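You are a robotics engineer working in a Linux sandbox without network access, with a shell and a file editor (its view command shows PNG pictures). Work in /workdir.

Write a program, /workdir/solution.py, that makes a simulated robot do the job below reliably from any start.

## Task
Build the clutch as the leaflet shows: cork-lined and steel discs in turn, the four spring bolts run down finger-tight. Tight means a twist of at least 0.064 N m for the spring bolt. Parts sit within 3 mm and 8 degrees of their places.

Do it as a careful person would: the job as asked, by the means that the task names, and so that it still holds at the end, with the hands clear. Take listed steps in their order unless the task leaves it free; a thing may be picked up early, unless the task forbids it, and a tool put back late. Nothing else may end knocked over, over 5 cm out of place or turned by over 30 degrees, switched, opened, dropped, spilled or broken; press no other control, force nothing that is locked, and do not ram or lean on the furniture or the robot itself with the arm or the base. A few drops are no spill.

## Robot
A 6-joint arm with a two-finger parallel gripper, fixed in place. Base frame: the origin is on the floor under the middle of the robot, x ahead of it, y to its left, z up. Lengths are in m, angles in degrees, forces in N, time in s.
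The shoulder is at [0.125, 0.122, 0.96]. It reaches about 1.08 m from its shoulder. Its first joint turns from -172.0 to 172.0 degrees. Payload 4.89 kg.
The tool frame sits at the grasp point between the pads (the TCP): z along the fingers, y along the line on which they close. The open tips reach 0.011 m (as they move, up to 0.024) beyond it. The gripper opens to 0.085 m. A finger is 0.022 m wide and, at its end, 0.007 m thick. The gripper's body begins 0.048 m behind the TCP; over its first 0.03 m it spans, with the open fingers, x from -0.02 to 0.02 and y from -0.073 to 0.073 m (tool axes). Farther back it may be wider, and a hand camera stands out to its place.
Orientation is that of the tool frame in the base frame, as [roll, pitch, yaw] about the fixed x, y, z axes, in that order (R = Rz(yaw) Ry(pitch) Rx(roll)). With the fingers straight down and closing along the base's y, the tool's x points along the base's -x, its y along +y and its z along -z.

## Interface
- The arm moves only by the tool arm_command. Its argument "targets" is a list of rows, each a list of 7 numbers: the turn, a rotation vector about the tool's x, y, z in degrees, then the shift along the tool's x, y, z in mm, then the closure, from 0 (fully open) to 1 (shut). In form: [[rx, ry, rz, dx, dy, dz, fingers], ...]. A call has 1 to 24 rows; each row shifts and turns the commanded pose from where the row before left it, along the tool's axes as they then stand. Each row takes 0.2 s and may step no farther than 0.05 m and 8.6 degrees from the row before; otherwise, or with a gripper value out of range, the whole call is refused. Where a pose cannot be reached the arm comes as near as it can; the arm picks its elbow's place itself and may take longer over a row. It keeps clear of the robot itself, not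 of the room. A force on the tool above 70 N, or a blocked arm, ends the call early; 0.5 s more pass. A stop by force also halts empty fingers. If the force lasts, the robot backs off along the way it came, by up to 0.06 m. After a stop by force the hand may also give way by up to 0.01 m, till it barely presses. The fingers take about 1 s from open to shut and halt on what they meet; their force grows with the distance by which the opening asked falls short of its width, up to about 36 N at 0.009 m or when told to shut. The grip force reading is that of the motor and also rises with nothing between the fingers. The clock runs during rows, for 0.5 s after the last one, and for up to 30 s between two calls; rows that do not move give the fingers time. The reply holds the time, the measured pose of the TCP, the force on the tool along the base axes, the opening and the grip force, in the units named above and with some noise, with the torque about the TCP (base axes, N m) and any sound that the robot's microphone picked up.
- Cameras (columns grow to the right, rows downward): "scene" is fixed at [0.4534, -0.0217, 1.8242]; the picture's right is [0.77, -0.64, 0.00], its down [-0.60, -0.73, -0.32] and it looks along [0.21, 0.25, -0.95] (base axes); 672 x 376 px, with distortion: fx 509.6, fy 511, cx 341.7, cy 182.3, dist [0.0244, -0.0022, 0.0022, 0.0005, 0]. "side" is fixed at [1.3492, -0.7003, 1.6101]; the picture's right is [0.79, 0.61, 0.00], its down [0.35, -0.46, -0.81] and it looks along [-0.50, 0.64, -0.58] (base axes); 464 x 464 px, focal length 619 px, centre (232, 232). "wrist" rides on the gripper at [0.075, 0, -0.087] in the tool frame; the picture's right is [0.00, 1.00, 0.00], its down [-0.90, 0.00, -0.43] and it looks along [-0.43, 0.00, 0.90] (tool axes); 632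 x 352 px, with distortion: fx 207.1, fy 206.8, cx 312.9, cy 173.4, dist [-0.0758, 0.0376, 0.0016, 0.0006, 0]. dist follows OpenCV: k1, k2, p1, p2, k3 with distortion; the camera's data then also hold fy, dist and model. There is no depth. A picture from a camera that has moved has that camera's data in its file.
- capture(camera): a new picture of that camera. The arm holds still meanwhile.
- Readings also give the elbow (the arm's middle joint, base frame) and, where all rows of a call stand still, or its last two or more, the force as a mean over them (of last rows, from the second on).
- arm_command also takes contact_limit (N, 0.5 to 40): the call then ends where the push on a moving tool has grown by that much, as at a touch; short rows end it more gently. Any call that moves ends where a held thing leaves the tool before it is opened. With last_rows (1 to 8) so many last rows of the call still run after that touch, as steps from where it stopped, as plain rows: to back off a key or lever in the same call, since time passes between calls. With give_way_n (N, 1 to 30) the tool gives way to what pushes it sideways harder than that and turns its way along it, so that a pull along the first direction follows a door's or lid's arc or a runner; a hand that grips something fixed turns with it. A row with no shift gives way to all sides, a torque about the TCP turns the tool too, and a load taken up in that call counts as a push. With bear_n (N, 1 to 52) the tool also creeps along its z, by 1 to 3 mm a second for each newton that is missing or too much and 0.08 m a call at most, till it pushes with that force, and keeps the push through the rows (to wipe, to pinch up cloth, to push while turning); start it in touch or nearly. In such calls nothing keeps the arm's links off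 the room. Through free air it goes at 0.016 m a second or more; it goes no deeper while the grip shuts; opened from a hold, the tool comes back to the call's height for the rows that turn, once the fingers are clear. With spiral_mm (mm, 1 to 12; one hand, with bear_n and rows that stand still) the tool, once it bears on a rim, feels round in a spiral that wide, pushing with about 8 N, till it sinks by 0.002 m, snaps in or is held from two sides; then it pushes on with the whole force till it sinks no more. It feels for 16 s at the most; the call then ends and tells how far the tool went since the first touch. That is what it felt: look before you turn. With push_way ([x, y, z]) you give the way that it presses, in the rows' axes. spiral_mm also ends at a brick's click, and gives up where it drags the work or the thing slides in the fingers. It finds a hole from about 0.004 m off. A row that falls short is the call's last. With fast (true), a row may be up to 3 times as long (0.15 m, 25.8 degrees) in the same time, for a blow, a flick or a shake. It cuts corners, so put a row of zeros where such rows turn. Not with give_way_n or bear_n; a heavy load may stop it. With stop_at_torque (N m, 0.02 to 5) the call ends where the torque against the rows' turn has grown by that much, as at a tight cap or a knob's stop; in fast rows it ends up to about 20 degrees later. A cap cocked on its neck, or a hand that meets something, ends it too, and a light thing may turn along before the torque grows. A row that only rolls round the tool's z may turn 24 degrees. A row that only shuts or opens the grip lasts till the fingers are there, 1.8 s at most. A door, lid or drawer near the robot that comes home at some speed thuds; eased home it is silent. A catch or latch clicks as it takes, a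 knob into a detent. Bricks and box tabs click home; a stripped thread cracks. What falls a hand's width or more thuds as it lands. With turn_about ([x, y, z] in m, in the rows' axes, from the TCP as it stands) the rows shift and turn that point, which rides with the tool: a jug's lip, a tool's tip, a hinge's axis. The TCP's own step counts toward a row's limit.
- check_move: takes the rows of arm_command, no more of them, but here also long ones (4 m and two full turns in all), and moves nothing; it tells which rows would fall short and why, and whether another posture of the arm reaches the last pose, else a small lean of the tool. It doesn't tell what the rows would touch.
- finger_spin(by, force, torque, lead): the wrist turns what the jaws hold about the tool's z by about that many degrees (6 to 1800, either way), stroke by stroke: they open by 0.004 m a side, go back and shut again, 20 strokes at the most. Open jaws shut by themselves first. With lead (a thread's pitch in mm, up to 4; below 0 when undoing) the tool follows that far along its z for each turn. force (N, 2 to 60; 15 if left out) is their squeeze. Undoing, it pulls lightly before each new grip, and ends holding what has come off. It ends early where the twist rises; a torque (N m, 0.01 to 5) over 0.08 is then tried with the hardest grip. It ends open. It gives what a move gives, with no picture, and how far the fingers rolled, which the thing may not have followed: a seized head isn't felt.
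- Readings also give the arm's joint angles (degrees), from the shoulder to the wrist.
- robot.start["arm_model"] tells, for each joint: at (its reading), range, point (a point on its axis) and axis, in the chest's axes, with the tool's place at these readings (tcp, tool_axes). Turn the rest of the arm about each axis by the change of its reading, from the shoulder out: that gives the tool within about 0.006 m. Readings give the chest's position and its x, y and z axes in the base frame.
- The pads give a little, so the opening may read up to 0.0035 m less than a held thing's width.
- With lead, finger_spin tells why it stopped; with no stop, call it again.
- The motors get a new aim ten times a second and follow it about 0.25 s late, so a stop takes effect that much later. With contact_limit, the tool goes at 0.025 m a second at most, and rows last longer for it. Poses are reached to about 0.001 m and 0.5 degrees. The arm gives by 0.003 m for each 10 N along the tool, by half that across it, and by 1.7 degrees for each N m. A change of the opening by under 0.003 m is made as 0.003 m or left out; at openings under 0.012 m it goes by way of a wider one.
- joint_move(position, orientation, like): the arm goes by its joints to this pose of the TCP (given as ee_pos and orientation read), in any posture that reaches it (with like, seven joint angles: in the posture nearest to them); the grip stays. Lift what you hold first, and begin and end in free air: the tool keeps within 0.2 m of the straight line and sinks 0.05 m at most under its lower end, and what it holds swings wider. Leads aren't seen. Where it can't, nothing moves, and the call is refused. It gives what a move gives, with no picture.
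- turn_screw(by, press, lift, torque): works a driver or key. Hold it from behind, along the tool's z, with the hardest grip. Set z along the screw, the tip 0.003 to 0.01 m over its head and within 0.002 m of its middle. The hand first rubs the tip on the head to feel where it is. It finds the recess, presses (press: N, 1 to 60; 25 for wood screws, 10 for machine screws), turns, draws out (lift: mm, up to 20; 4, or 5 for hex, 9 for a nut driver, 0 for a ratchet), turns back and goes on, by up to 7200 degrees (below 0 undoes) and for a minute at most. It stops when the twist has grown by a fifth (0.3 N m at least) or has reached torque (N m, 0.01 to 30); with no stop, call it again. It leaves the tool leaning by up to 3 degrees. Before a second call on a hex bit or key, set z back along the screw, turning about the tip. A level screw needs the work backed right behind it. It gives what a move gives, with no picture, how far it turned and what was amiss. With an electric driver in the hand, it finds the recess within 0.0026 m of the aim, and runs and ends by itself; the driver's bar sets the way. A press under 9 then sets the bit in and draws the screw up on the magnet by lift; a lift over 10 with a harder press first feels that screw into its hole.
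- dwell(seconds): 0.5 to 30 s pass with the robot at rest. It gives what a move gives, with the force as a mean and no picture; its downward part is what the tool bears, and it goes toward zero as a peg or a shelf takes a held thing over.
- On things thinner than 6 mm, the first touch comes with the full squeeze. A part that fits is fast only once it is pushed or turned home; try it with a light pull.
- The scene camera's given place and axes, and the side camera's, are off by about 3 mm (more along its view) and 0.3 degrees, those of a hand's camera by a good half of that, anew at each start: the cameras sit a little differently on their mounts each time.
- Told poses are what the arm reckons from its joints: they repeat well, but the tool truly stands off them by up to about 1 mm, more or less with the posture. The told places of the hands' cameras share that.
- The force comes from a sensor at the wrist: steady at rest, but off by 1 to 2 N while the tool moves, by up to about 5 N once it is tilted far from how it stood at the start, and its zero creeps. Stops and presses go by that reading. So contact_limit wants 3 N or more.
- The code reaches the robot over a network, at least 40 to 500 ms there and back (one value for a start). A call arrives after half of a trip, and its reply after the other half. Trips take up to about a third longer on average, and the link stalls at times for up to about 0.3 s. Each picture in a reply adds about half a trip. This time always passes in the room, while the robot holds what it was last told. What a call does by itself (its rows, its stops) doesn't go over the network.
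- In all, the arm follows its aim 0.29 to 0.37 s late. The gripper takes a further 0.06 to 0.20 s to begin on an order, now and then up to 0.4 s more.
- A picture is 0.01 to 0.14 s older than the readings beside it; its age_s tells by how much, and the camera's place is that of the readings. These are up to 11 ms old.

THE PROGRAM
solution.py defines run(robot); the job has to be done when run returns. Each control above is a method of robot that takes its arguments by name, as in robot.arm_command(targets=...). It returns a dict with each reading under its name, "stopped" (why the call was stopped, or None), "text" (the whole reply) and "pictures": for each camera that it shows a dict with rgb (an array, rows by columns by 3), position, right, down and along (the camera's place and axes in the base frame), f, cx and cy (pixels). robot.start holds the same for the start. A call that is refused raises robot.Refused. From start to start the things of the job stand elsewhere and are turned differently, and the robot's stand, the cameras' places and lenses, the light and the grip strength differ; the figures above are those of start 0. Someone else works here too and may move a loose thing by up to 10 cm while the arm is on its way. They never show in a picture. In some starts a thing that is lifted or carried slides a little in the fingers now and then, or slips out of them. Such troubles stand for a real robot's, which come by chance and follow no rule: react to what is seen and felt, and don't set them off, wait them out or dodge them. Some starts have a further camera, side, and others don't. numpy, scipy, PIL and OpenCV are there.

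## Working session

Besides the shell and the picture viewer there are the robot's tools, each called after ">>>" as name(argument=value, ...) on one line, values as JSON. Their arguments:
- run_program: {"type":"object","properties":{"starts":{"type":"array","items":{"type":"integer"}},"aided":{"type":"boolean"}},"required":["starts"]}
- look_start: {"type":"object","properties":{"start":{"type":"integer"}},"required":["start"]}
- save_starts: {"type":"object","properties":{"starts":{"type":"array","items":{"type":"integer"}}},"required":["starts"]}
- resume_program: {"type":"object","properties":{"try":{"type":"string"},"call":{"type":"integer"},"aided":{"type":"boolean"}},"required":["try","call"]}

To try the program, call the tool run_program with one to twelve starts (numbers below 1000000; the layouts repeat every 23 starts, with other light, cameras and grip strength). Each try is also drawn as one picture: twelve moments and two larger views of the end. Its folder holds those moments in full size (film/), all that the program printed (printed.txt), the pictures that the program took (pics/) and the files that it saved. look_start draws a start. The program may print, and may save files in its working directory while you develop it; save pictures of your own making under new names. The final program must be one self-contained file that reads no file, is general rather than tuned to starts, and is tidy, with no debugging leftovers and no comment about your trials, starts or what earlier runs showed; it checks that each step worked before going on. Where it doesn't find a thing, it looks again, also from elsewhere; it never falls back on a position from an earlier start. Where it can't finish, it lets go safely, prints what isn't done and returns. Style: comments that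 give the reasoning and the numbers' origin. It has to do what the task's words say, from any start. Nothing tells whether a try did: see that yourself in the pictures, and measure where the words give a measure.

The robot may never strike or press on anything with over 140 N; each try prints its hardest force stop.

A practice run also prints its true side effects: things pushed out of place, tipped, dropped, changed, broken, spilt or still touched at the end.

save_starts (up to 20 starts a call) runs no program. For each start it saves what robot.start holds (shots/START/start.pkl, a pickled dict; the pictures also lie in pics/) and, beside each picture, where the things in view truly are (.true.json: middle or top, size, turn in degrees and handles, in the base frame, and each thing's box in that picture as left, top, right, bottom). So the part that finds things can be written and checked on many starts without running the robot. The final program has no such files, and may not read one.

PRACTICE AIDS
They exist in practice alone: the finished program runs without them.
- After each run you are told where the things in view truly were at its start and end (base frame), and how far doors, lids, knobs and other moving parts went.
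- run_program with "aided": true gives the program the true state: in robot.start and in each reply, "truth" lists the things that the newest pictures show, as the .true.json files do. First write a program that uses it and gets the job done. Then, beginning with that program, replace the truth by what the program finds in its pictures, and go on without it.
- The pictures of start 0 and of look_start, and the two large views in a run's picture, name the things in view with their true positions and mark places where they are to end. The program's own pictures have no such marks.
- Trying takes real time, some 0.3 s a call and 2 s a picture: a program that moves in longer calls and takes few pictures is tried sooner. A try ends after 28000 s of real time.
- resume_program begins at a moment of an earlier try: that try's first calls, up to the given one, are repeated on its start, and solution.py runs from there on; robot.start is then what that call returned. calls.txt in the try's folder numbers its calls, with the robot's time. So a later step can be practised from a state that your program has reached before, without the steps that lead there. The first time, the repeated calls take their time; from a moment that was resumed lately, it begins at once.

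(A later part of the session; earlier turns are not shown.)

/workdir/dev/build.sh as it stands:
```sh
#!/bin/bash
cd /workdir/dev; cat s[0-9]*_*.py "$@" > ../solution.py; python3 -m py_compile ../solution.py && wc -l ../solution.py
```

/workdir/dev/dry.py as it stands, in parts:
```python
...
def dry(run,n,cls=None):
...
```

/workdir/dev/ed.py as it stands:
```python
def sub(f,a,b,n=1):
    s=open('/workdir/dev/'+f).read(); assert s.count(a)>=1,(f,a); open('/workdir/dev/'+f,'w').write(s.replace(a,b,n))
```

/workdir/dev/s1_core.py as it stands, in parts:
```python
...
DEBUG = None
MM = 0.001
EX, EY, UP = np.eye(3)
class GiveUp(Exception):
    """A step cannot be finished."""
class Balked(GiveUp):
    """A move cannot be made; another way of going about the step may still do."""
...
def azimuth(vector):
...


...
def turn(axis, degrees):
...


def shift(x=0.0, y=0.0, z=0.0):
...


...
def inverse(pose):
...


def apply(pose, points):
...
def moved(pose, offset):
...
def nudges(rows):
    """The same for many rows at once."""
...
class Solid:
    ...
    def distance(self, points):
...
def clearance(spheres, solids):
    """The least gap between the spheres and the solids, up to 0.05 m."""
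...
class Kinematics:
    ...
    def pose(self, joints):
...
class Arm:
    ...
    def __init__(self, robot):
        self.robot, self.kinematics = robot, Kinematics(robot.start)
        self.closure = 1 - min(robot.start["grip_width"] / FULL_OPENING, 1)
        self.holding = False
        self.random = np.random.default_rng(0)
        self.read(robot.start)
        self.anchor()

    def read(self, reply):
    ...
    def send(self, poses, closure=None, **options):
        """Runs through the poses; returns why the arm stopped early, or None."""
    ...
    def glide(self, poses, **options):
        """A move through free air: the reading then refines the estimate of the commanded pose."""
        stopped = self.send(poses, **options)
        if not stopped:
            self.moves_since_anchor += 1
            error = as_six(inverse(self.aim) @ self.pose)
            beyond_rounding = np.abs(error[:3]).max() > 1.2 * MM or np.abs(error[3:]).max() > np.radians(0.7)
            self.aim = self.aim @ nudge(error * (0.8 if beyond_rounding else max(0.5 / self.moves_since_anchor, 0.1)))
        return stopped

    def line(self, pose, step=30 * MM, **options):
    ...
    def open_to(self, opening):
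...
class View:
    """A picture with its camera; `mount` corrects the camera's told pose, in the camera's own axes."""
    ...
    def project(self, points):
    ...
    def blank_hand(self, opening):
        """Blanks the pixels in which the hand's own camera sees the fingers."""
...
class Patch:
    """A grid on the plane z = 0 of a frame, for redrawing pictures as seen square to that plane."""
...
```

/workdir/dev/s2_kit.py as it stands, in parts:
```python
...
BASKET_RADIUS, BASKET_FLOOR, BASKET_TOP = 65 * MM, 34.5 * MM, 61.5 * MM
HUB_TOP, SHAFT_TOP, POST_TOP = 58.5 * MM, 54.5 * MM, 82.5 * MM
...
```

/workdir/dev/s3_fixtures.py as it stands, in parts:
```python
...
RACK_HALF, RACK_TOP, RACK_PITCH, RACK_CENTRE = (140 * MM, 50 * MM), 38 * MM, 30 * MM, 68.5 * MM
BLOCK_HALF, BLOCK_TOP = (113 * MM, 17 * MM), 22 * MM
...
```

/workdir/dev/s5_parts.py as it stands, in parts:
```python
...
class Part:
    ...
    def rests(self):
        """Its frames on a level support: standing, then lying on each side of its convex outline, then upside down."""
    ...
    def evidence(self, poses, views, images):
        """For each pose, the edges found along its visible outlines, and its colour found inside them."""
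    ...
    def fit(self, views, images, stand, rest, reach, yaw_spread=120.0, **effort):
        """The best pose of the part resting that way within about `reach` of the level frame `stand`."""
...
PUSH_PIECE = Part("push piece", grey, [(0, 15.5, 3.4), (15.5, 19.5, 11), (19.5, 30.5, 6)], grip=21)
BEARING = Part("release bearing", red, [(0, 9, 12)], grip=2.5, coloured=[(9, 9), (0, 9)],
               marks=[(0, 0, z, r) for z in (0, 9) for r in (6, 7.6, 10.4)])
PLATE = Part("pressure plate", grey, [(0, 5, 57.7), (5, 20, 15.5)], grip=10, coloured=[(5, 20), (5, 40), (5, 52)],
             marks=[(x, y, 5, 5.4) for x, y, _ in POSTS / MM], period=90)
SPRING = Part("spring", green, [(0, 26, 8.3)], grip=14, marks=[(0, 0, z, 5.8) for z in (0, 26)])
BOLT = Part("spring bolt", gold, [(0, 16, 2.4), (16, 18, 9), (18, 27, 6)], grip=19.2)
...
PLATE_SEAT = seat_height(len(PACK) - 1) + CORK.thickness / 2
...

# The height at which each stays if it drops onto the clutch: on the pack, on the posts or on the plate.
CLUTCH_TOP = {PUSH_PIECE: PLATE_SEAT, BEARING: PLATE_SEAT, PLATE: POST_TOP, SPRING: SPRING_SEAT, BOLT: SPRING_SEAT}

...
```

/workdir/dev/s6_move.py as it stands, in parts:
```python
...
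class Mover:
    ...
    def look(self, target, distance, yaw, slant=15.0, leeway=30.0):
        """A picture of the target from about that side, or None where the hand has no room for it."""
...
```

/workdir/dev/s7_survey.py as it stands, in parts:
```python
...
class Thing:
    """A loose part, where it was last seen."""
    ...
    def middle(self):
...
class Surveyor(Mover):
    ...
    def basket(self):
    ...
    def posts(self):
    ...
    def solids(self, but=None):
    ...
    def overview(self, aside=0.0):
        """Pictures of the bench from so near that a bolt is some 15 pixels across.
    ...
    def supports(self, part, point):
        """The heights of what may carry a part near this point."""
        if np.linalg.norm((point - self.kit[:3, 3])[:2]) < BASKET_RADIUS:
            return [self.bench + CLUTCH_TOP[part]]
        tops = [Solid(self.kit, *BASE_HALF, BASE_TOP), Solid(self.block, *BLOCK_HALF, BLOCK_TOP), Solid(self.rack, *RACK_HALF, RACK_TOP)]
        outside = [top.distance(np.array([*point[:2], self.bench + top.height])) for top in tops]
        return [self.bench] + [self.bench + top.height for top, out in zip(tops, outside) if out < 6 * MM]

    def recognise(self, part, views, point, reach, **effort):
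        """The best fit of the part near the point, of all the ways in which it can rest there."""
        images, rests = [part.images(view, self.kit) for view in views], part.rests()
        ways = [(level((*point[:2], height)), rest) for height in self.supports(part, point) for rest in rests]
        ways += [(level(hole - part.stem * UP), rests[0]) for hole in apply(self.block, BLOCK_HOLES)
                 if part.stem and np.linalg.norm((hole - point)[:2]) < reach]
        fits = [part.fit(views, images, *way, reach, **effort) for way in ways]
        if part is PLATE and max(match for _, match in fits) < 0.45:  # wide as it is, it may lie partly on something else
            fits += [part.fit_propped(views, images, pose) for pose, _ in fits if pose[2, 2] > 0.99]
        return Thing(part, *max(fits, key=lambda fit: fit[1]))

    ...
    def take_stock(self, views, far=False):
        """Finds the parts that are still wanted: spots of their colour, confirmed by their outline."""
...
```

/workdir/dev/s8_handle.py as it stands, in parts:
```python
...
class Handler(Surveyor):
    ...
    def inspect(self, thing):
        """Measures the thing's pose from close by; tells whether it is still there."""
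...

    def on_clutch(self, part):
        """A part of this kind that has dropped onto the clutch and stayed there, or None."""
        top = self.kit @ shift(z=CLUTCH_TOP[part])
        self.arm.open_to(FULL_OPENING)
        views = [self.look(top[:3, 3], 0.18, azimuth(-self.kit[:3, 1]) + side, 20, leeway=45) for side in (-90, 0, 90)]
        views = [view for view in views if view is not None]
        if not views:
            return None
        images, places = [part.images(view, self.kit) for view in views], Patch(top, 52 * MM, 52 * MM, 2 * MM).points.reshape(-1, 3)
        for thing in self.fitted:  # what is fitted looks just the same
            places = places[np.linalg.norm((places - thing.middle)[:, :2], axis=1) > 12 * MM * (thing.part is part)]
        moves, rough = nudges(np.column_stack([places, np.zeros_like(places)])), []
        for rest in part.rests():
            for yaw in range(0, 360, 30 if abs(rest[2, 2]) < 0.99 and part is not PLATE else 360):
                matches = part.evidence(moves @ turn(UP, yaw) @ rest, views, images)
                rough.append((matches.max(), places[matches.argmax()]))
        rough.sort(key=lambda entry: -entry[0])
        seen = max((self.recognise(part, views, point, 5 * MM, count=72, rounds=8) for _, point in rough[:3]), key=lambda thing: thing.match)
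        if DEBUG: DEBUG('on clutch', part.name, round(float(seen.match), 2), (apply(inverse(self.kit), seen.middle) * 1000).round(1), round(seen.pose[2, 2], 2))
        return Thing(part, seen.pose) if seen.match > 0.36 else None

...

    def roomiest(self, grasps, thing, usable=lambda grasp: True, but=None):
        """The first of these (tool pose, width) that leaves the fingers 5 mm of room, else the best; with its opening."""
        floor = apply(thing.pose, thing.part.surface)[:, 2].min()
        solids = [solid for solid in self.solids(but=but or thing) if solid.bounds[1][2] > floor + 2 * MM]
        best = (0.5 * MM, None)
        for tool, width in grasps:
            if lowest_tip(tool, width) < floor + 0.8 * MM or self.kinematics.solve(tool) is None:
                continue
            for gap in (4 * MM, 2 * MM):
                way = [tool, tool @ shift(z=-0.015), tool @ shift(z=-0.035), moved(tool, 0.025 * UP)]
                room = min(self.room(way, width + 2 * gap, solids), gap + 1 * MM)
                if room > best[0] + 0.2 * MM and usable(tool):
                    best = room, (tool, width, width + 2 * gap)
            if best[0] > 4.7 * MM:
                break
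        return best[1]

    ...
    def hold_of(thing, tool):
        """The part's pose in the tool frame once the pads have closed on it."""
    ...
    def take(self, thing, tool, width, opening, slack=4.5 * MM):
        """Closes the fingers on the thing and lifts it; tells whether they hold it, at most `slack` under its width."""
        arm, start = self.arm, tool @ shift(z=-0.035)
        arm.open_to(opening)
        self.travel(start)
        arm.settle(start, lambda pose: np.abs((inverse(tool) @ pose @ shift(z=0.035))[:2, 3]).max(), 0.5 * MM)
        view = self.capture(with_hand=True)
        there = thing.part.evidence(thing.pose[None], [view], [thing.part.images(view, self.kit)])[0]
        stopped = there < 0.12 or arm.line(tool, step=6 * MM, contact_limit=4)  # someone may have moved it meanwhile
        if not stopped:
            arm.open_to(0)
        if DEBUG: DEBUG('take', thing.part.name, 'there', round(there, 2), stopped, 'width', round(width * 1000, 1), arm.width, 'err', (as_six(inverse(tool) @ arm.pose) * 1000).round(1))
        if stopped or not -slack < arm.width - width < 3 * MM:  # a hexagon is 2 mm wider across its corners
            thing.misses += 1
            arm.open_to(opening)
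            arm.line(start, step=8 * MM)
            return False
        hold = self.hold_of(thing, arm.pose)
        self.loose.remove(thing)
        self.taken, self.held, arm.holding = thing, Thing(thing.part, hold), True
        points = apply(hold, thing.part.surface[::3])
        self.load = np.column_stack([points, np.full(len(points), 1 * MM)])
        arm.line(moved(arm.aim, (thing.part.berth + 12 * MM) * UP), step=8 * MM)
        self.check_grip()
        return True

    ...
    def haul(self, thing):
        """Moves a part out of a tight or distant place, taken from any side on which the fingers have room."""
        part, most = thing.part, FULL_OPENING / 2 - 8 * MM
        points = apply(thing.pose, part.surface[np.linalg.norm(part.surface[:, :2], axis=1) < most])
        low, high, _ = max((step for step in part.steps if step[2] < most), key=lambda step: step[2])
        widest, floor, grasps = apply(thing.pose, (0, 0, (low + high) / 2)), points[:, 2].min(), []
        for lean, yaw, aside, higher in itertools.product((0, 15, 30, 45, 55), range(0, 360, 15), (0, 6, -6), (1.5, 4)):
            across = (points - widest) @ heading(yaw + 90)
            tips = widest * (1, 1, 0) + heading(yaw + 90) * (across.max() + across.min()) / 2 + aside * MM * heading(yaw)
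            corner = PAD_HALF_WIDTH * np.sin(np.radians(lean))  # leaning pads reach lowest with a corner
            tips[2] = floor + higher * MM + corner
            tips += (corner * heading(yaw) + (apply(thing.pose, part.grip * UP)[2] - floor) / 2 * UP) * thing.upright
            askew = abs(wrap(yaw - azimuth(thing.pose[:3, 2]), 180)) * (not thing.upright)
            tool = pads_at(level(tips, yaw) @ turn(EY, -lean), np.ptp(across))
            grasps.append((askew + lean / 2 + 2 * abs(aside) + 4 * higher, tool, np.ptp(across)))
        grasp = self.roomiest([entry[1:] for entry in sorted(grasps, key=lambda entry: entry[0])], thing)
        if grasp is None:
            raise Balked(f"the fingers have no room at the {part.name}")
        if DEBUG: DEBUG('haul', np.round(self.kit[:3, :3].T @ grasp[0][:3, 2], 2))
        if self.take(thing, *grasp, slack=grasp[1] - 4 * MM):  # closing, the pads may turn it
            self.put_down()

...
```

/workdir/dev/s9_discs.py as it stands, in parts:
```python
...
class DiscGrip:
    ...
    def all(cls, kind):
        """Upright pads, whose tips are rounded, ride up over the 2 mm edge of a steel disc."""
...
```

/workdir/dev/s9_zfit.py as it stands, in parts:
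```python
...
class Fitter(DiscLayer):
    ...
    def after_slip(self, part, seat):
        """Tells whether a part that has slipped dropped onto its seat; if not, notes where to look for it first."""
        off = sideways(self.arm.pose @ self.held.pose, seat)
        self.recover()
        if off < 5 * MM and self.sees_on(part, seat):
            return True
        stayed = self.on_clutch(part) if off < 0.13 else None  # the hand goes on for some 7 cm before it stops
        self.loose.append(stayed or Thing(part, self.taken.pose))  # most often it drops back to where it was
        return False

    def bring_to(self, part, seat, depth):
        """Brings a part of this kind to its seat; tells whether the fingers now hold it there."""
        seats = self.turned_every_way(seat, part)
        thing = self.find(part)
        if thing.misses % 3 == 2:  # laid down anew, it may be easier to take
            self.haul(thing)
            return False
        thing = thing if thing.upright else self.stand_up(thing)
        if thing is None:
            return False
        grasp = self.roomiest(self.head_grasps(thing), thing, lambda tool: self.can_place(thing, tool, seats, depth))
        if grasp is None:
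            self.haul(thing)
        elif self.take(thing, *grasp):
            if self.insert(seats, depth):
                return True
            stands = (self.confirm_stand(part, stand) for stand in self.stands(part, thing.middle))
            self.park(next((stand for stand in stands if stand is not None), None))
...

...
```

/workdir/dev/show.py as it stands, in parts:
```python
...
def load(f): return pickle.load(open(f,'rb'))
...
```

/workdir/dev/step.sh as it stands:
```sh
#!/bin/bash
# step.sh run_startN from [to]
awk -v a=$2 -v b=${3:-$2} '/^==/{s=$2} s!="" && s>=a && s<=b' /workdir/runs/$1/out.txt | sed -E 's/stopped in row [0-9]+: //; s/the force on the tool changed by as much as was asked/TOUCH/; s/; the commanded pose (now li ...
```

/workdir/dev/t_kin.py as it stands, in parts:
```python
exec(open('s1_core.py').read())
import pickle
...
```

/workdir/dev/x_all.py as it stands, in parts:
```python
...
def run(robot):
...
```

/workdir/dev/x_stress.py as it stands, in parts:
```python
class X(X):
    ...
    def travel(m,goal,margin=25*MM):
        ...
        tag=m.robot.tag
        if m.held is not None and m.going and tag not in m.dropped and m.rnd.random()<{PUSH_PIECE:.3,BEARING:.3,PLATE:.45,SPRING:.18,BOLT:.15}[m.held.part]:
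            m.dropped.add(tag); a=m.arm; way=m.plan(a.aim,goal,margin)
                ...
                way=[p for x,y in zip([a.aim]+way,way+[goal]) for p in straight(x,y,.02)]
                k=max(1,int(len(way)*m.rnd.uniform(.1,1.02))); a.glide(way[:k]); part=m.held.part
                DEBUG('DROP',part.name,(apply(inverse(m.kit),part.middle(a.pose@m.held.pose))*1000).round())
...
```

View /workdir/runs/061_start108/film.png

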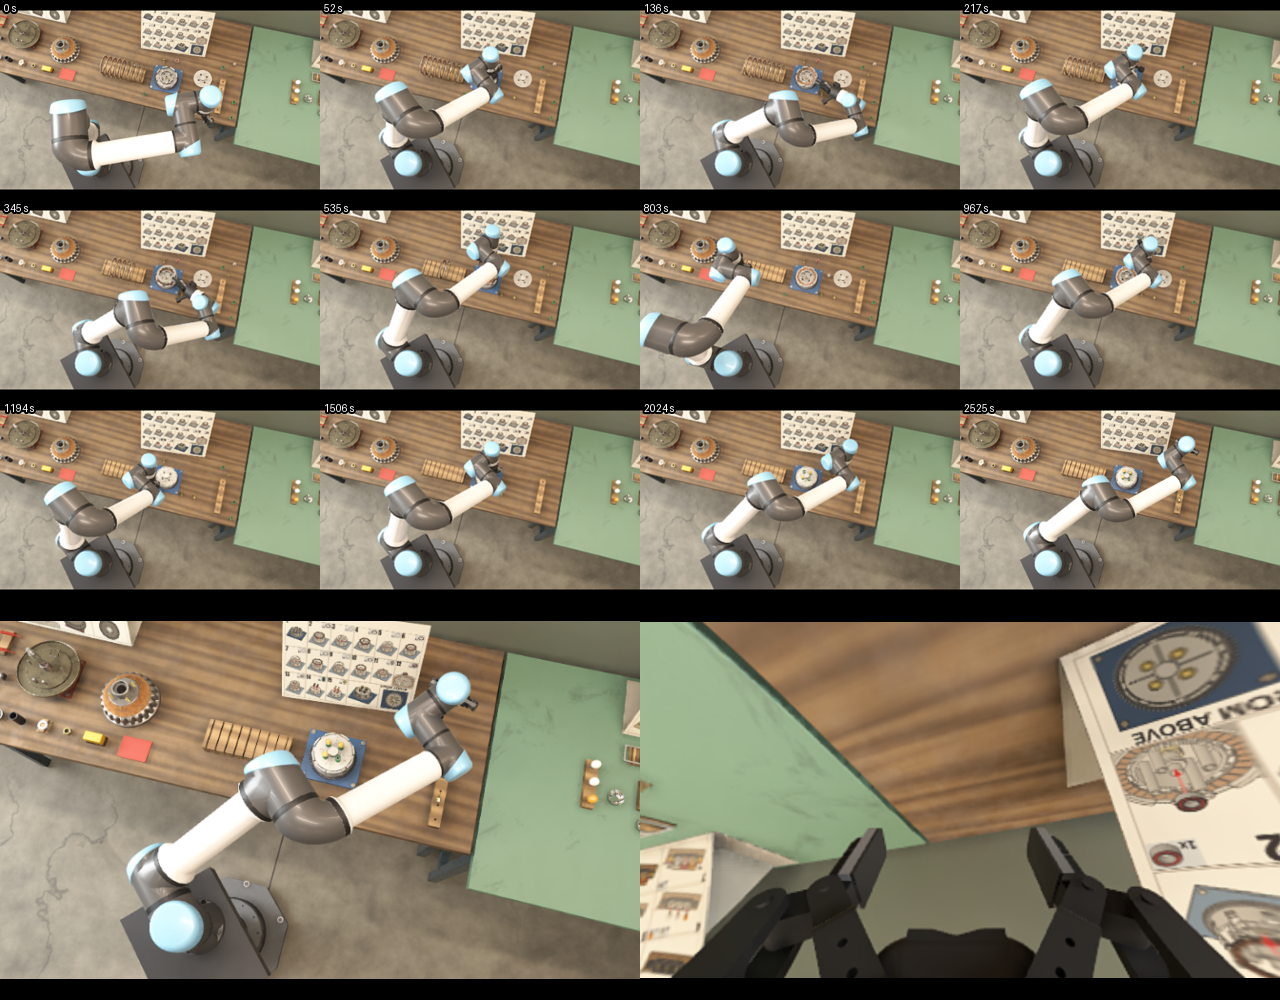

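```bash
cd /workdir/dev; ./step.sh 061_start108 18 18 120 | sed -n 5,40p; python3 - <<'E'
from dry import *
import subprocess
F=sorted(glob.glob('/workdir/runs/061_start108/c*_s1[89].pkl')); args=[]
for f in F:
    p=load(f)
    if 'overview' in p['who']:
        v=View(p,p['mount']); pt=apply(p['kit'],(.345,-.03,.022)); px=v.project(pt)
        if np.linalg.norm(v.position-pt)<.3 and 60<px[0]<570 and 40<px[1]<300: x,y=px.astype(int); args.append(f'{f}:{x-60},{y-40},{x+60},{y+40}')
subprocess.run(['python3','show.py','/tmp/a.png','3','3',*args[:6]])
E
```

```text
hole [0.96 0.81]
take spring bolt there 0.55 None width 12.0 0.012 err [ 0.3 -0.1 0.1 -0.3 -1.7 2.4]
LOST 2056.8 [339. -31. 75.]
inspect spring bolt [ 0. -0.23 -0.21] [174.9 72.2 13.5] 1.0
inspect spring bolt [-0.2 -0.18 -0.2 ] [180.9 53. 10. ] -0.32
pressure plate []
release bearing []
spring []
spring bolt [(0.43, 115, -75, 10, 108), (0.08, 88, 69, 7, 68), (-0.04, 371, -32, 7, 68), (-0.05, -164, 35, 10, 108), (-0
push piece []
inspect spring bolt [0.52 0.47 0.42] [115.1 -74.1 10. ] -0.32
take spring bolt there 0.47 None width 18.0 0.0188 err [-0.4 0.5 -0.5 0.6 -0. 3.4]
inspect spring bolt [0.46 0.45 0.52] [152. -59.8 7.4] 0.38
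hole [0.97 0.84]
take spring bolt there 0.51 None width 12.0 0.012 err [-0.4 1. -0.1 0. -1.7 -0. ]
insert spring bolt True [-0. -0.1 16.5] [-0.5 -0.9 -0.7]
 spiral [1.5 0.5 6.4] [-1.1 -0.3 0.2]
take spring bolt there 0.39 TOUCH width 12.0 0.0208 err [-0. 0. -7.3 -1.7 1.7 1.7]
inspect spring bolt [0.48 0.43 0.44] [344.4 -31.5 19.5] 1.0
take spring bolt there 0.52 None width 12.0 0.012 err [ 0.2 -0.3 0. 0. 3.5 -1.7]
insert spring bolt True [0.2 0.1 1. ] [-0.4 -0.6 -0.9]
 spin 1110.0 4.4 0.0188 None
 spin 1055.0 0.1 0.0208 TIGHT
 spin 1.0 0.1 0.0188 TIGHT
 head -0.0
sees spring bolt 0.58 0.9
```

View /tmp/a.png

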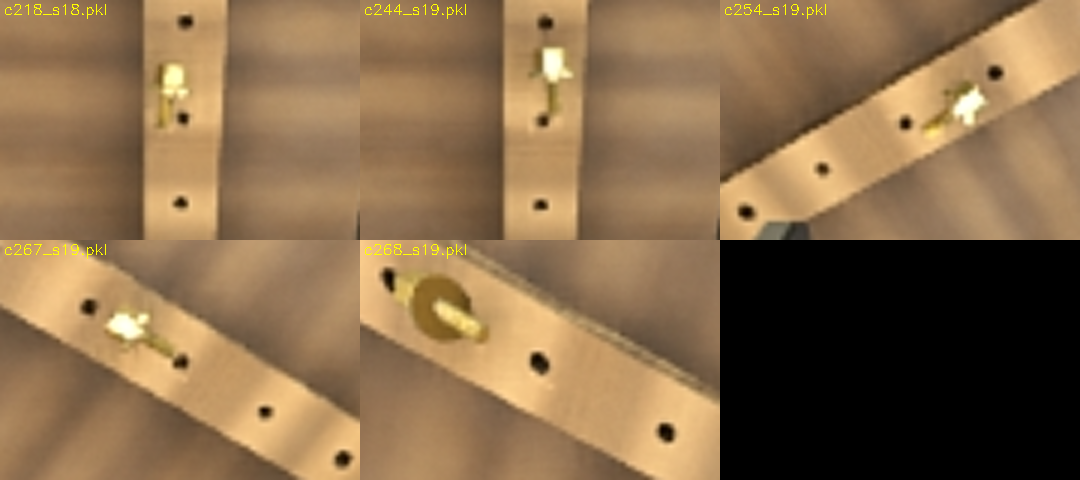

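```bash
cd /workdir/dev; python3 - <<'E'
from ed import sub
s=open('s8_handle.py').read()
a=s.index("    def on_clutch(self, part):"); b=s.index("    def roomiest(")
s=s[:a]+'''    def search_top(self, part, top, half_x, half_y):
        """The best fit of the part anywhere on this level top, from three pictures of it."""
        views = [self.look(top[:3, 3], 0.15 + half_x / 2, azimuth(-self.kit[:3, 1]) + side, 20, leeway=45) for side in (-90, 0, 90)]
        views = [view for view in views if view is not None]
        if not views:
            return Thing(part, top, 0.0)
        images, places = [part.images(view, self.kit) for view in views], Patch(top, half_x, half_y, 2.5 * MM).points.reshape(-1, 3)
        places = places[[not self.is_fitted(part, place) for place in places]]
        moves, rough = nudges(np.column_stack([places, np.zeros_like(places)])), []
        for rest in part.rests() + [shift(z=-part.stem)] * (part.stem > 0):  # its stem may have dropped into a hole
            for yaw in range(0, 360, 30 if abs(rest[2, 2]) < 0.99 and part is not PLATE else 360):
                matches = part.evidence(moves @ turn(UP, yaw) @ rest, views, images)
                rough.append((matches.max(), places[matches.argmax()]))
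        rough.sort(key=lambda entry: -entry[0])
        fits = [self.recognise(part, views, point, 5 * MM, count=72, rounds=8) for _, point in rough[:4]]
        if DEBUG: DEBUG('top', part.name, [(round(float(t.match), 2), *(apply(inverse(self.kit), t.middle) * 1000).round().astype(int).tolist(), round(float(t.pose[2, 2]), 1)) for t in fits[:2]], round(float(max(t.match for t in fits)), 2))
        return max(fits, key=lambda thing: thing.match)

    def search_tops(self, part, enough):
        """Looks for a missing part where the overview is blind: on the clutch, the block and the rack."""
        tops = [(self.kit @ shift(z=CLUTCH_TOP[part]), 52 * MM, 52 * MM)] if part in CLUTCH_TOP else []
        for top in tops + [(self.block @ shift(z=BLOCK_TOP), *BLOCK_HALF), (self.rack @ shift(z=RACK_TOP), *RACK_HALF)]:
            if sum(thing.part is part for thing in self.loose) < self.wanted[part]:
                seen = self.search_top(part, *top)
                self.loose += [Thing(part, seen.pose)] if seen.match > enough else []

    def find(self, part):
        """A loose part of this kind, measured from close by. Things get moved and dropped, so the list may be stale."""
        def in_the_clear(thing):  # one that has just been handled comes first
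            return 1.0 if thing.match >= 1 else clearance(np.r_[thing.middle + 5 * MM * UP, 0][None], self.solids(but=thing))

        self.loose = [thing for thing in self.loose if thing.misses < 4]
        for count, aside, enough in ((1, 0, 0.42), (4, 60, 0.37), (4, -60, 0.32), (4, None, None)):
            for thing in sorted((thing for thing in self.loose[::-1] if thing.part is part), key=in_the_clear, reverse=True)[:count]:
                if self.inspect(thing) or self.inspect(thing):
                    return thing
            if aside is not None:
                self.take_stock(self.overview(aside), far=aside != 0)
                self.search_tops(part, enough)
        raise GiveUp(f"no {part.name} is to be found")

'''+s[b:]
open('s8_handle.py','w').write(s)
sub('s8_handle.py','''        if stopped or not -slack < arm.width - width < 3 * MM:  # a hexagon is 2 mm wider across its corners
            thing.misses += 1
            arm.open_to(opening)
            arm.line(start, step=8 * MM)
            return False
        hold = self.hold_of(thing, arm.pose)
''','''        hold = self.hold_of(thing, arm.pose)
        gripped = not stopped and -slack < arm.width - width < 3 * MM  # a hexagon is 2 mm wider across its corners
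        if not gripped or arm.line(moved(arm.aim, 6 * MM * UP), step=3 * MM, contact_limit=12):  # what is fixed does not come up
            thing.misses += 1
            arm.open_to(opening)
            arm.line(start, step=8 * MM, contact_limit=15)
            return False
''')
sub('s8_handle.py',"(thing.part.berth + 12 * MM) * UP), step=8 * MM)","(thing.part.berth + 6 * MM) * UP), step=8 * MM)")
sub('s9_zfit.py','''        stayed = self.on_clutch(part) if off < 0.13 else None  # the hand goes on for some 7 cm before it stops
        self.loose.append(stayed or Thing(part, self.taken.pose))  # most often it drops back to where it was
''','''        self.loose.append(Thing(part, self.taken.pose))  # most often it drops back to where it was
''')
sub('s9_zfit.py',"if thing.misses % 3 == 2:","if thing.misses == 2:")
sub('s5_parts.py','''# The height at which each stays if it drops onto the clutch: on the pack, on the posts or on the plate.
CLUTCH_TOP = {PUSH_PIECE: PLATE_SEAT, BEARING: PLATE_SEAT, PLATE: POST_TOP,''','''# The height at which a part stays if it drops onto the clutch: on the posts, or on the plate.
CLUTCH_TOP = {PLATE: POST_TOP,''')
sub('s7_survey.py',"        if np.linalg.norm((point - self.kit[:3, 3])[:2]) < BASKET_RADIUS:\n","        if part in CLUTCH_TOP and np.linalg.norm((point - self.kit[:3, 3])[:2]) < BASKET_RADIUS:\n")
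sub('s7_survey.py','''    def recognise(self''','''    def is_fitted(self, part, point):
        return any(thing.part is part and np.linalg.norm((point - thing.middle)[:2]) < 10 * MM for thing in self.fitted)

    def could_lie(self, part, pose):
        """Posts, teeth and fitted parts can look like a loose part, but none lies inside them."""
        points = apply(pose, part.surface)
        return min(solid.distance(points).min() for solid in self.basket()) > -4 * MM and not self.is_fitted(part, part.middle(pose))

    def recognise(self''')
sub('s7_survey.py',"        return Thing(part, *max(fits, key=lambda fit: fit[1]))","        return max((Thing(part, pose, match * self.could_lie(part, pose)) for pose, match in fits), key=lambda thing: thing.match)")
sub('s1_core.py',"        self.holding = False\n","        self.holding = False\n        self.jarred = False  # whether the last move ended against something unforeseen\n")
sub('s1_core.py','''        """A move through free air: the reading then refines the estimate of the commanded pose."""
        stopped = self.send(poses, **options)
''','''        """A move through free air: the reading then refines the estimate of the commanded pose.

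        After a stop by force the arm feels its way, till a move has gone through again.
        """
        stopped = self.send(poses, **{"contact_limit": 15, **options} if self.jarred else options)
        self.jarred = bool(stopped) and (self.jarred or "passed its limit" in stopped)
''')
E
grep -n "GEAR_\|BASKET_TOP\b.*=\|SHAFT_TOP.*=\|BASKET_RADIUS.*=" s2_kit.py | head; grep -h "left the tool" ../runs/061_*/calls.log | sed -E 's/.*(stopped[^;]*);.*/\1/' | sort | uniq -c | sort -rn | head -3
```

```text
10:GEAR_RADIUS, GEAR_TOP = 75 * MM, 26 * MM
11:BASKET_RADIUS, BASKET_FLOOR, BASKET_TOP = 65 * MM, 34.5 * MM, 61.5 * MM
12:HUB_TOP, SHAFT_TOP, POST_TOP = 58.5 * MM, 54.5 * MM, 82.5 * MM
95:        corners = mean_over((out < 0) & (radius > GEAR_RADIUS + 5 * MM))
     11 stopped in row 4: the held thing left the tool
      2 stopped in row 1: the held thing left the tool
      1 stopped in row 5: the held thing left the tool
```

```bash
cd /workdir/dev; python3 - <<'E'
from ed import sub
sub('s8_handle.py','''        if grasp is None:
            raise Balked(f"the fingers''','''        if grasp is None:
            thing.misses += 1
            raise Balked(f"the fingers''')
E
./build.sh x_base.py x_all.py; tail -1 ../runs/061_start108/states.txt; grep -n " 241[56]\.[0-9] s" ../runs/061_start108/calls.txt
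```

```text
2269 ../solution.py
19 2415.9
973:973 2415.9 s arm_command
974:974 2416.0 s capture
```

>>> resume_program(try="061_start108", call=974, aided=true)

```text
start 108: the program ran to its end; ended at 2455 s after 27 calls; force stops 0; side effects: none; picture: runs/062_start108/film.png
truly, at the start (base frame, m): cork-lined disc middle [0.357, 0.499, 0.819], turned 45.0 degrees; steel disc middle [0.463, 0.392, 0.818], turned 135.0 degrees; cork-lined disc middle [0.378, 0.477, 0.819], turned 45.0 degrees; steel disc middle [0.484, 0.371, 0.818], turned 135.0 degrees; cork-lined disc middle [0.4, 0.456, 0.819], turned 45.0 degrees; steel disc middle [0.506, 0.35, 0.818], turned 135.0 degrees; cork-lined disc middle [0.421, 0.435, 0.819], turned 45.0 degrees; steel disc middle [0.527, 0.329, 0.818], turned -45.0 degrees; cork-lined disc middle [0.442, 0.414, 0.819], turned 45.0 degrees; push piece middle [1.068, 0.096, 0.765], turned -125.0 degrees; release bearing middle [0.772, 0.308, 0.754], turned 119.0 degrees; pressure plate middle [0.845, 0.123, 0.76], turned 35.0 degrees; clutch spring middle [0.849, -0.175, 0.763], turned -102.0 degrees; clutch spring middle [0.918, -0.105, 0.763], turned -46.0 degrees; clutch spring middle [0.479, 0.223, 0.763], turned -134.0 degrees; clutch spring middle [0.993, 0.116, 0.763], turned -48.0 degrees
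truly, at the end (base frame, m):
```

```bash
cd /workdir/dev; sed -E 's/ +/ /g' ../runs/062_start108/out.txt | grep -v '\[\]' | cut -c1-170 | head -40
```

```text
== 19 spring bolt 4 0 2416 1
spring bolt [(0.07, 84, 75, 14, 180), (0.06, -88, 73, 10, 108), (-0.04, -145, 33, 13, 0), (-0.16, 155, 132, 10, 108), (-0.18, 39, 138, 13, 0)]
END TypeError("can't multiply sequence by non-int of type 'numpy.bool'") Traceback (most recent call last):
 File "solution.py", line 2267, in run
 step(*args)
 ~~~~^^^^^^^
 File "solution.py", line 2069, in fit
 done = self.bring_to(part, seat, depth)
 File "solution.py", line 2047, in bring_to
 thing = self.find(part)
 File "solution.py", line 1464, in find
 self.search_tops(part, enough)
 ~~~~~~~~~~~~~~~~^^^^^^^^^^^^^^
 File "solution.py", line 1449, in search_tops
 seen = self.search_top(part, *top)
 File "solution.py", line 1435, in search_top
 for rest in part.rests() + [shift(z=-part.stem)] * (part.stem > 0): # its stem may have dropped into a hole
 ~~~~~~~~~~~~~~~~~~~~~~^~~~~~~~~~~~~~~~~
TypeError: can't multiply sequence by non-int of type 'numpy.bool'
```

```bash
cd /workdir/dev; python3 - <<'E'
from ed import sub
sub('s8_handle.py',"part.rests() + [shift(z=-part.stem)] * (part.stem > 0):","part.rests() + ([shift(z=-part.stem)] if part.stem else []):")
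E
./build.sh x_base.py x_all.py
```

```text
2269 ../solution.py
```

>>> resume_program(try="061_start108", call=974, aided=true)

```text
start 108: the program ran to its end; ended at 2773 s after 110 calls; force stops 0; side effects: none; picture: runs/063_start108/film.png
truly, at the start (base frame, m): cork-lined disc middle [0.357, 0.499, 0.819], turned 45.0 degrees; steel disc middle [0.463, 0.392, 0.818], turned 135.0 degrees; cork-lined disc middle [0.378, 0.477, 0.819], turned 45.0 degrees; steel disc middle [0.484, 0.371, 0.818], turned 135.0 degrees; cork-lined disc middle [0.4, 0.456, 0.819], turned 45.0 degrees; steel disc middle [0.506, 0.35, 0.818], turned 135.0 degrees; cork-lined disc middle [0.421, 0.435, 0.819], turned 45.0 degrees; steel disc middle [0.527, 0.329, 0.818], turned -45.0 degrees; cork-lined disc middle [0.442, 0.414, 0.819], turned 45.0 degrees; push piece middle [1.068, 0.096, 0.765], turned -125.0 degrees; release bearing middle [0.772, 0.308, 0.754], turned 119.0 degrees; pressure plate middle [0.845, 0.123, 0.76], turned 35.0 degrees; clutch spring middle [0.849, -0.175, 0.763], turned -102.0 degrees; clutch spring middle [0.918, -0.105, 0.763], turned -46.0 degrees; clutch spring middle [0.479, 0.223, 0.763], turned -134.0 degrees; clutch spring middle [0.993, 0.116, 0.763], turned -48.0 degrees
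truly, at the end (base frame, m):
```

```bash
cd /workdir/dev; sed -E 's/ +/ /g' ../runs/063_start108/out.txt | grep -v '\[\]' | cut -c1-170 | head -40
```

```text
== 19 spring bolt 4 0 2416 1
spring bolt [(0.07, -83, 73, 13, 0), (0.07, 85, 75, 14, 180), (-0.05, -152, 34, 10, 108), (-0.15, -143, 117, 7, 68), (-0.17, 145, 132, 7, 68)]
top spring bolt [(0.37, 19, -20, 76, -1.0), (0.37, 19, -20, 76, -1.0)] 0.37
top spring bolt [(0.51, 343, -54, 32, -0.3), (0.51, 343, -54, 32, -0.3)] 0.51
inspect spring bolt [0.48 0.51 0.59] [342.4 -53.9 32. ] -0.32
take spring bolt there 0.57 None width 18.0 0.0188 err [ 0.1 0.3 -0. 1.4 -3.5 -0.9]
inspect spring bolt [0.51 0.48 0.52] [272.7 -91. 7.4] 0.38
hole [0.96 0.81]
take spring bolt there 0.51 None width 12.0 0.012 err [ 0.5 -0.8 -0.2 -1.1 -1.7 0.7]
insert spring bolt True [0.3 0. 0.7] [-0.2 -0.2 -1.2]
take spring bolt there 0.46 None width 12.0 0.012 err [ 0.4 0.1 -0.6 0. -0. -3.5]
insert spring bolt True [0.1 0.3 0. ] [-0.7 -0.1 -1.2]
 spin 1010.0 6.3 0.0188 None
 spin 1010.0 1.3 0.0188 None
 spin 112.0 -0.9 0.0188 the twist at the wrist rose to the torque asked for
 spin 1.0 0.4 0.0188 the twist at the wrist rose to the torque asked for
 head -0.2
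sees spring bolt 0.56 0.5
 T (array([-20.4, -19. , 88.1]), 0) (array([-20.2, 20.6, 88.1]), 0) (array([19.3, 20.4, 88.1]), 0) (array([ 19.2, -19.2, 88.1]), 0)
DONE 2773 24
```

```bash
cd /workdir/dev; python3 - <<'E'
from ed import sub
s=open('s7_survey.py').read()
a=s.index("    def is_fitted("); b=s.index("    def recognise(")
s=s[:a]+'''    def could_lie(self, part, pose):
        """The basket's teeth, its posts and what is fitted on them can look like a loose part, but none lies inside them."""
        cut = min(solid.distance(apply(pose, part.surface)).min() for solid in self.basket())
        return cut > -4 * MM and min(post.distance(part.middle(pose)) for post in self.posts()) > 4 * MM

'''+s[b:]
open('s7_survey.py','w').write(s)
sub('s8_handle.py',"        places = places[[not self.is_fitted(part, place) for place in places]]\n","        places = places[np.min([post.distance(places + part.length / 2 * UP) for post in self.posts()], axis=0) > 4 * MM]\n")
E
cat > t_y.py <<'E'
from dry import *
def V(p):
    v=View(p,p['mount']); v.blank_hand(p['width']); return v
R,m=dry('061_start108',19); common.DEBUG=print
P=[p for p in map(load,sorted(glob.glob('/workdir/runs/063_start108/c*.pkl'))) if 'search_top' in p['who']]
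it=iter(map(V,P)); m.look=lambda *a,**k: next(it,None); m.loose=[]; t=time.time(); m.search_tops(BOLT,.42); print(time.time()-t)
E
python3 t_y.py; ./build.sh x_base.py x_all.py x_stress.py; sed -i 's/{PUSH_PIECE:.3,BEARING:.3,PLATE:.45,SPRING:.18,BOLT:.15}/{PUSH_PIECE:.2,BEARING:.1,PLATE:.5,SPRING:.2,BOLT:.2}/; s/m.rnd.uniform(.1,1.02)/m.rnd.uniform(.1,1.02) if m.held.part in (PUSH_PIECE,BEARING) else len(way)*m.rnd.uniform(.6,1.02)/' x_stress.py; grep -n "k=max" x_stress.py
```

```text
top spring bolt [(0.0, 19, 22, 76, 1.0), (0.0, -20, 20, 76, 1.0)] 0.0
top spring bolt [(0.51, 343, -54, 32, -0.3), (0.51, 343, -54, 32, -0.3)] 0.51
13.288167476654053
2287 ../solution.py
15:                k=max(1,int(len(way)*m.rnd.uniform(.1,1.02) if m.held.part in (PUSH_PIECE,BEARING) else len(way)*m.rnd.uniform(.6,1.02))); a.glide(way[:k]); part=m.held.part
```

```bash
cd /workdir/dev; python3 - <<'E'
from ed import sub
sub('s8_handle.py','''        rough.sort(key=lambda entry: -entry[0])
        fits = [self.recognise(part, views, point, 5 * MM, count=72, rounds=8) for _, point in rough[:4]]
''','''        points = []
        for _, point in sorted(rough, key=lambda entry: -entry[0]):
            points += [point] if all(np.linalg.norm(point - other) > 6 * MM for other in points) else []
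        fits = [self.recognise(part, views, point, 5 * MM, count=72, rounds=8) for point in points[:7]]
''')
sub('s8_handle.py',"for t in fits[:2]]","for t in sorted(fits,key=lambda t:-t.match)[:3]]")
E
cat > t_y.py <<'E'
from dry import *
def V(p):
    v=View(p,p['mount']); v.blank_hand(p['width']); return v
for run,n,part in (('061_start109',16,BOLT),('061_start107',19,BOLT),('061_start102',12,SPRING),('061_start102',13,SPRING),('061_start102',14,SPRING),('061_start102',15,SPRING),('061_start110',11,PLATE)):
    R,m=dry(run,n); common.DEBUG=print
    P=[p for p in map(load,sorted(glob.glob(f'/workdir/runs/{run}/c*_s{n}.pkl'))) if 'on_clutch' in p['who']][:3]
    it=iter(map(V,P)); m.look=lambda *a,**k: next(it,None); m.search_top(part,m.kit@shift(z=CLUTCH_TOP[part]),.052,.052)
E
python3 t_y.py; ./build.sh x_base.py x_all.py x_stress.py
```

```text
top spring bolt [(0.0, -15, 20, 76, 1.0), (0.0, 21, 24, 76, 1.0), (0.0, -16, -19, 76, 1.0)] 0.0
top spring [(0.03, 57, -19, 76, 1.0), (0.02, 22, -4, 71, 0.0), (0.01, 24, 11, 71, 0.0)] 0.03
top pressure plate [(0.32, -1, 2, 83, 1.0), (0.32, -1, 1, 84, 1.0), (0.31, 0, 1, 85, 1.0)] 0.32
2289 ../solution.py
```

```bash
cd /workdir/dev; sed -i "s/^for run,n,part in .*/for run,n,part in [('061_start109',n,BOLT) for n in (16,17,18,19)]:/; s/'on_clutch' in p\['who'\]/'after_slip' in p['who']/" t_y.py; python3 t_y.py; ls ../runs/061_start109/*_s16.pkl | wc -l
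```

```text
top spring bolt [(0.35, 41, -35, 72, -0.3), (0.35, 43, -35, 72, -0.3), (0.34, 50, -32, 70, 0.4)] 0.35
12
```

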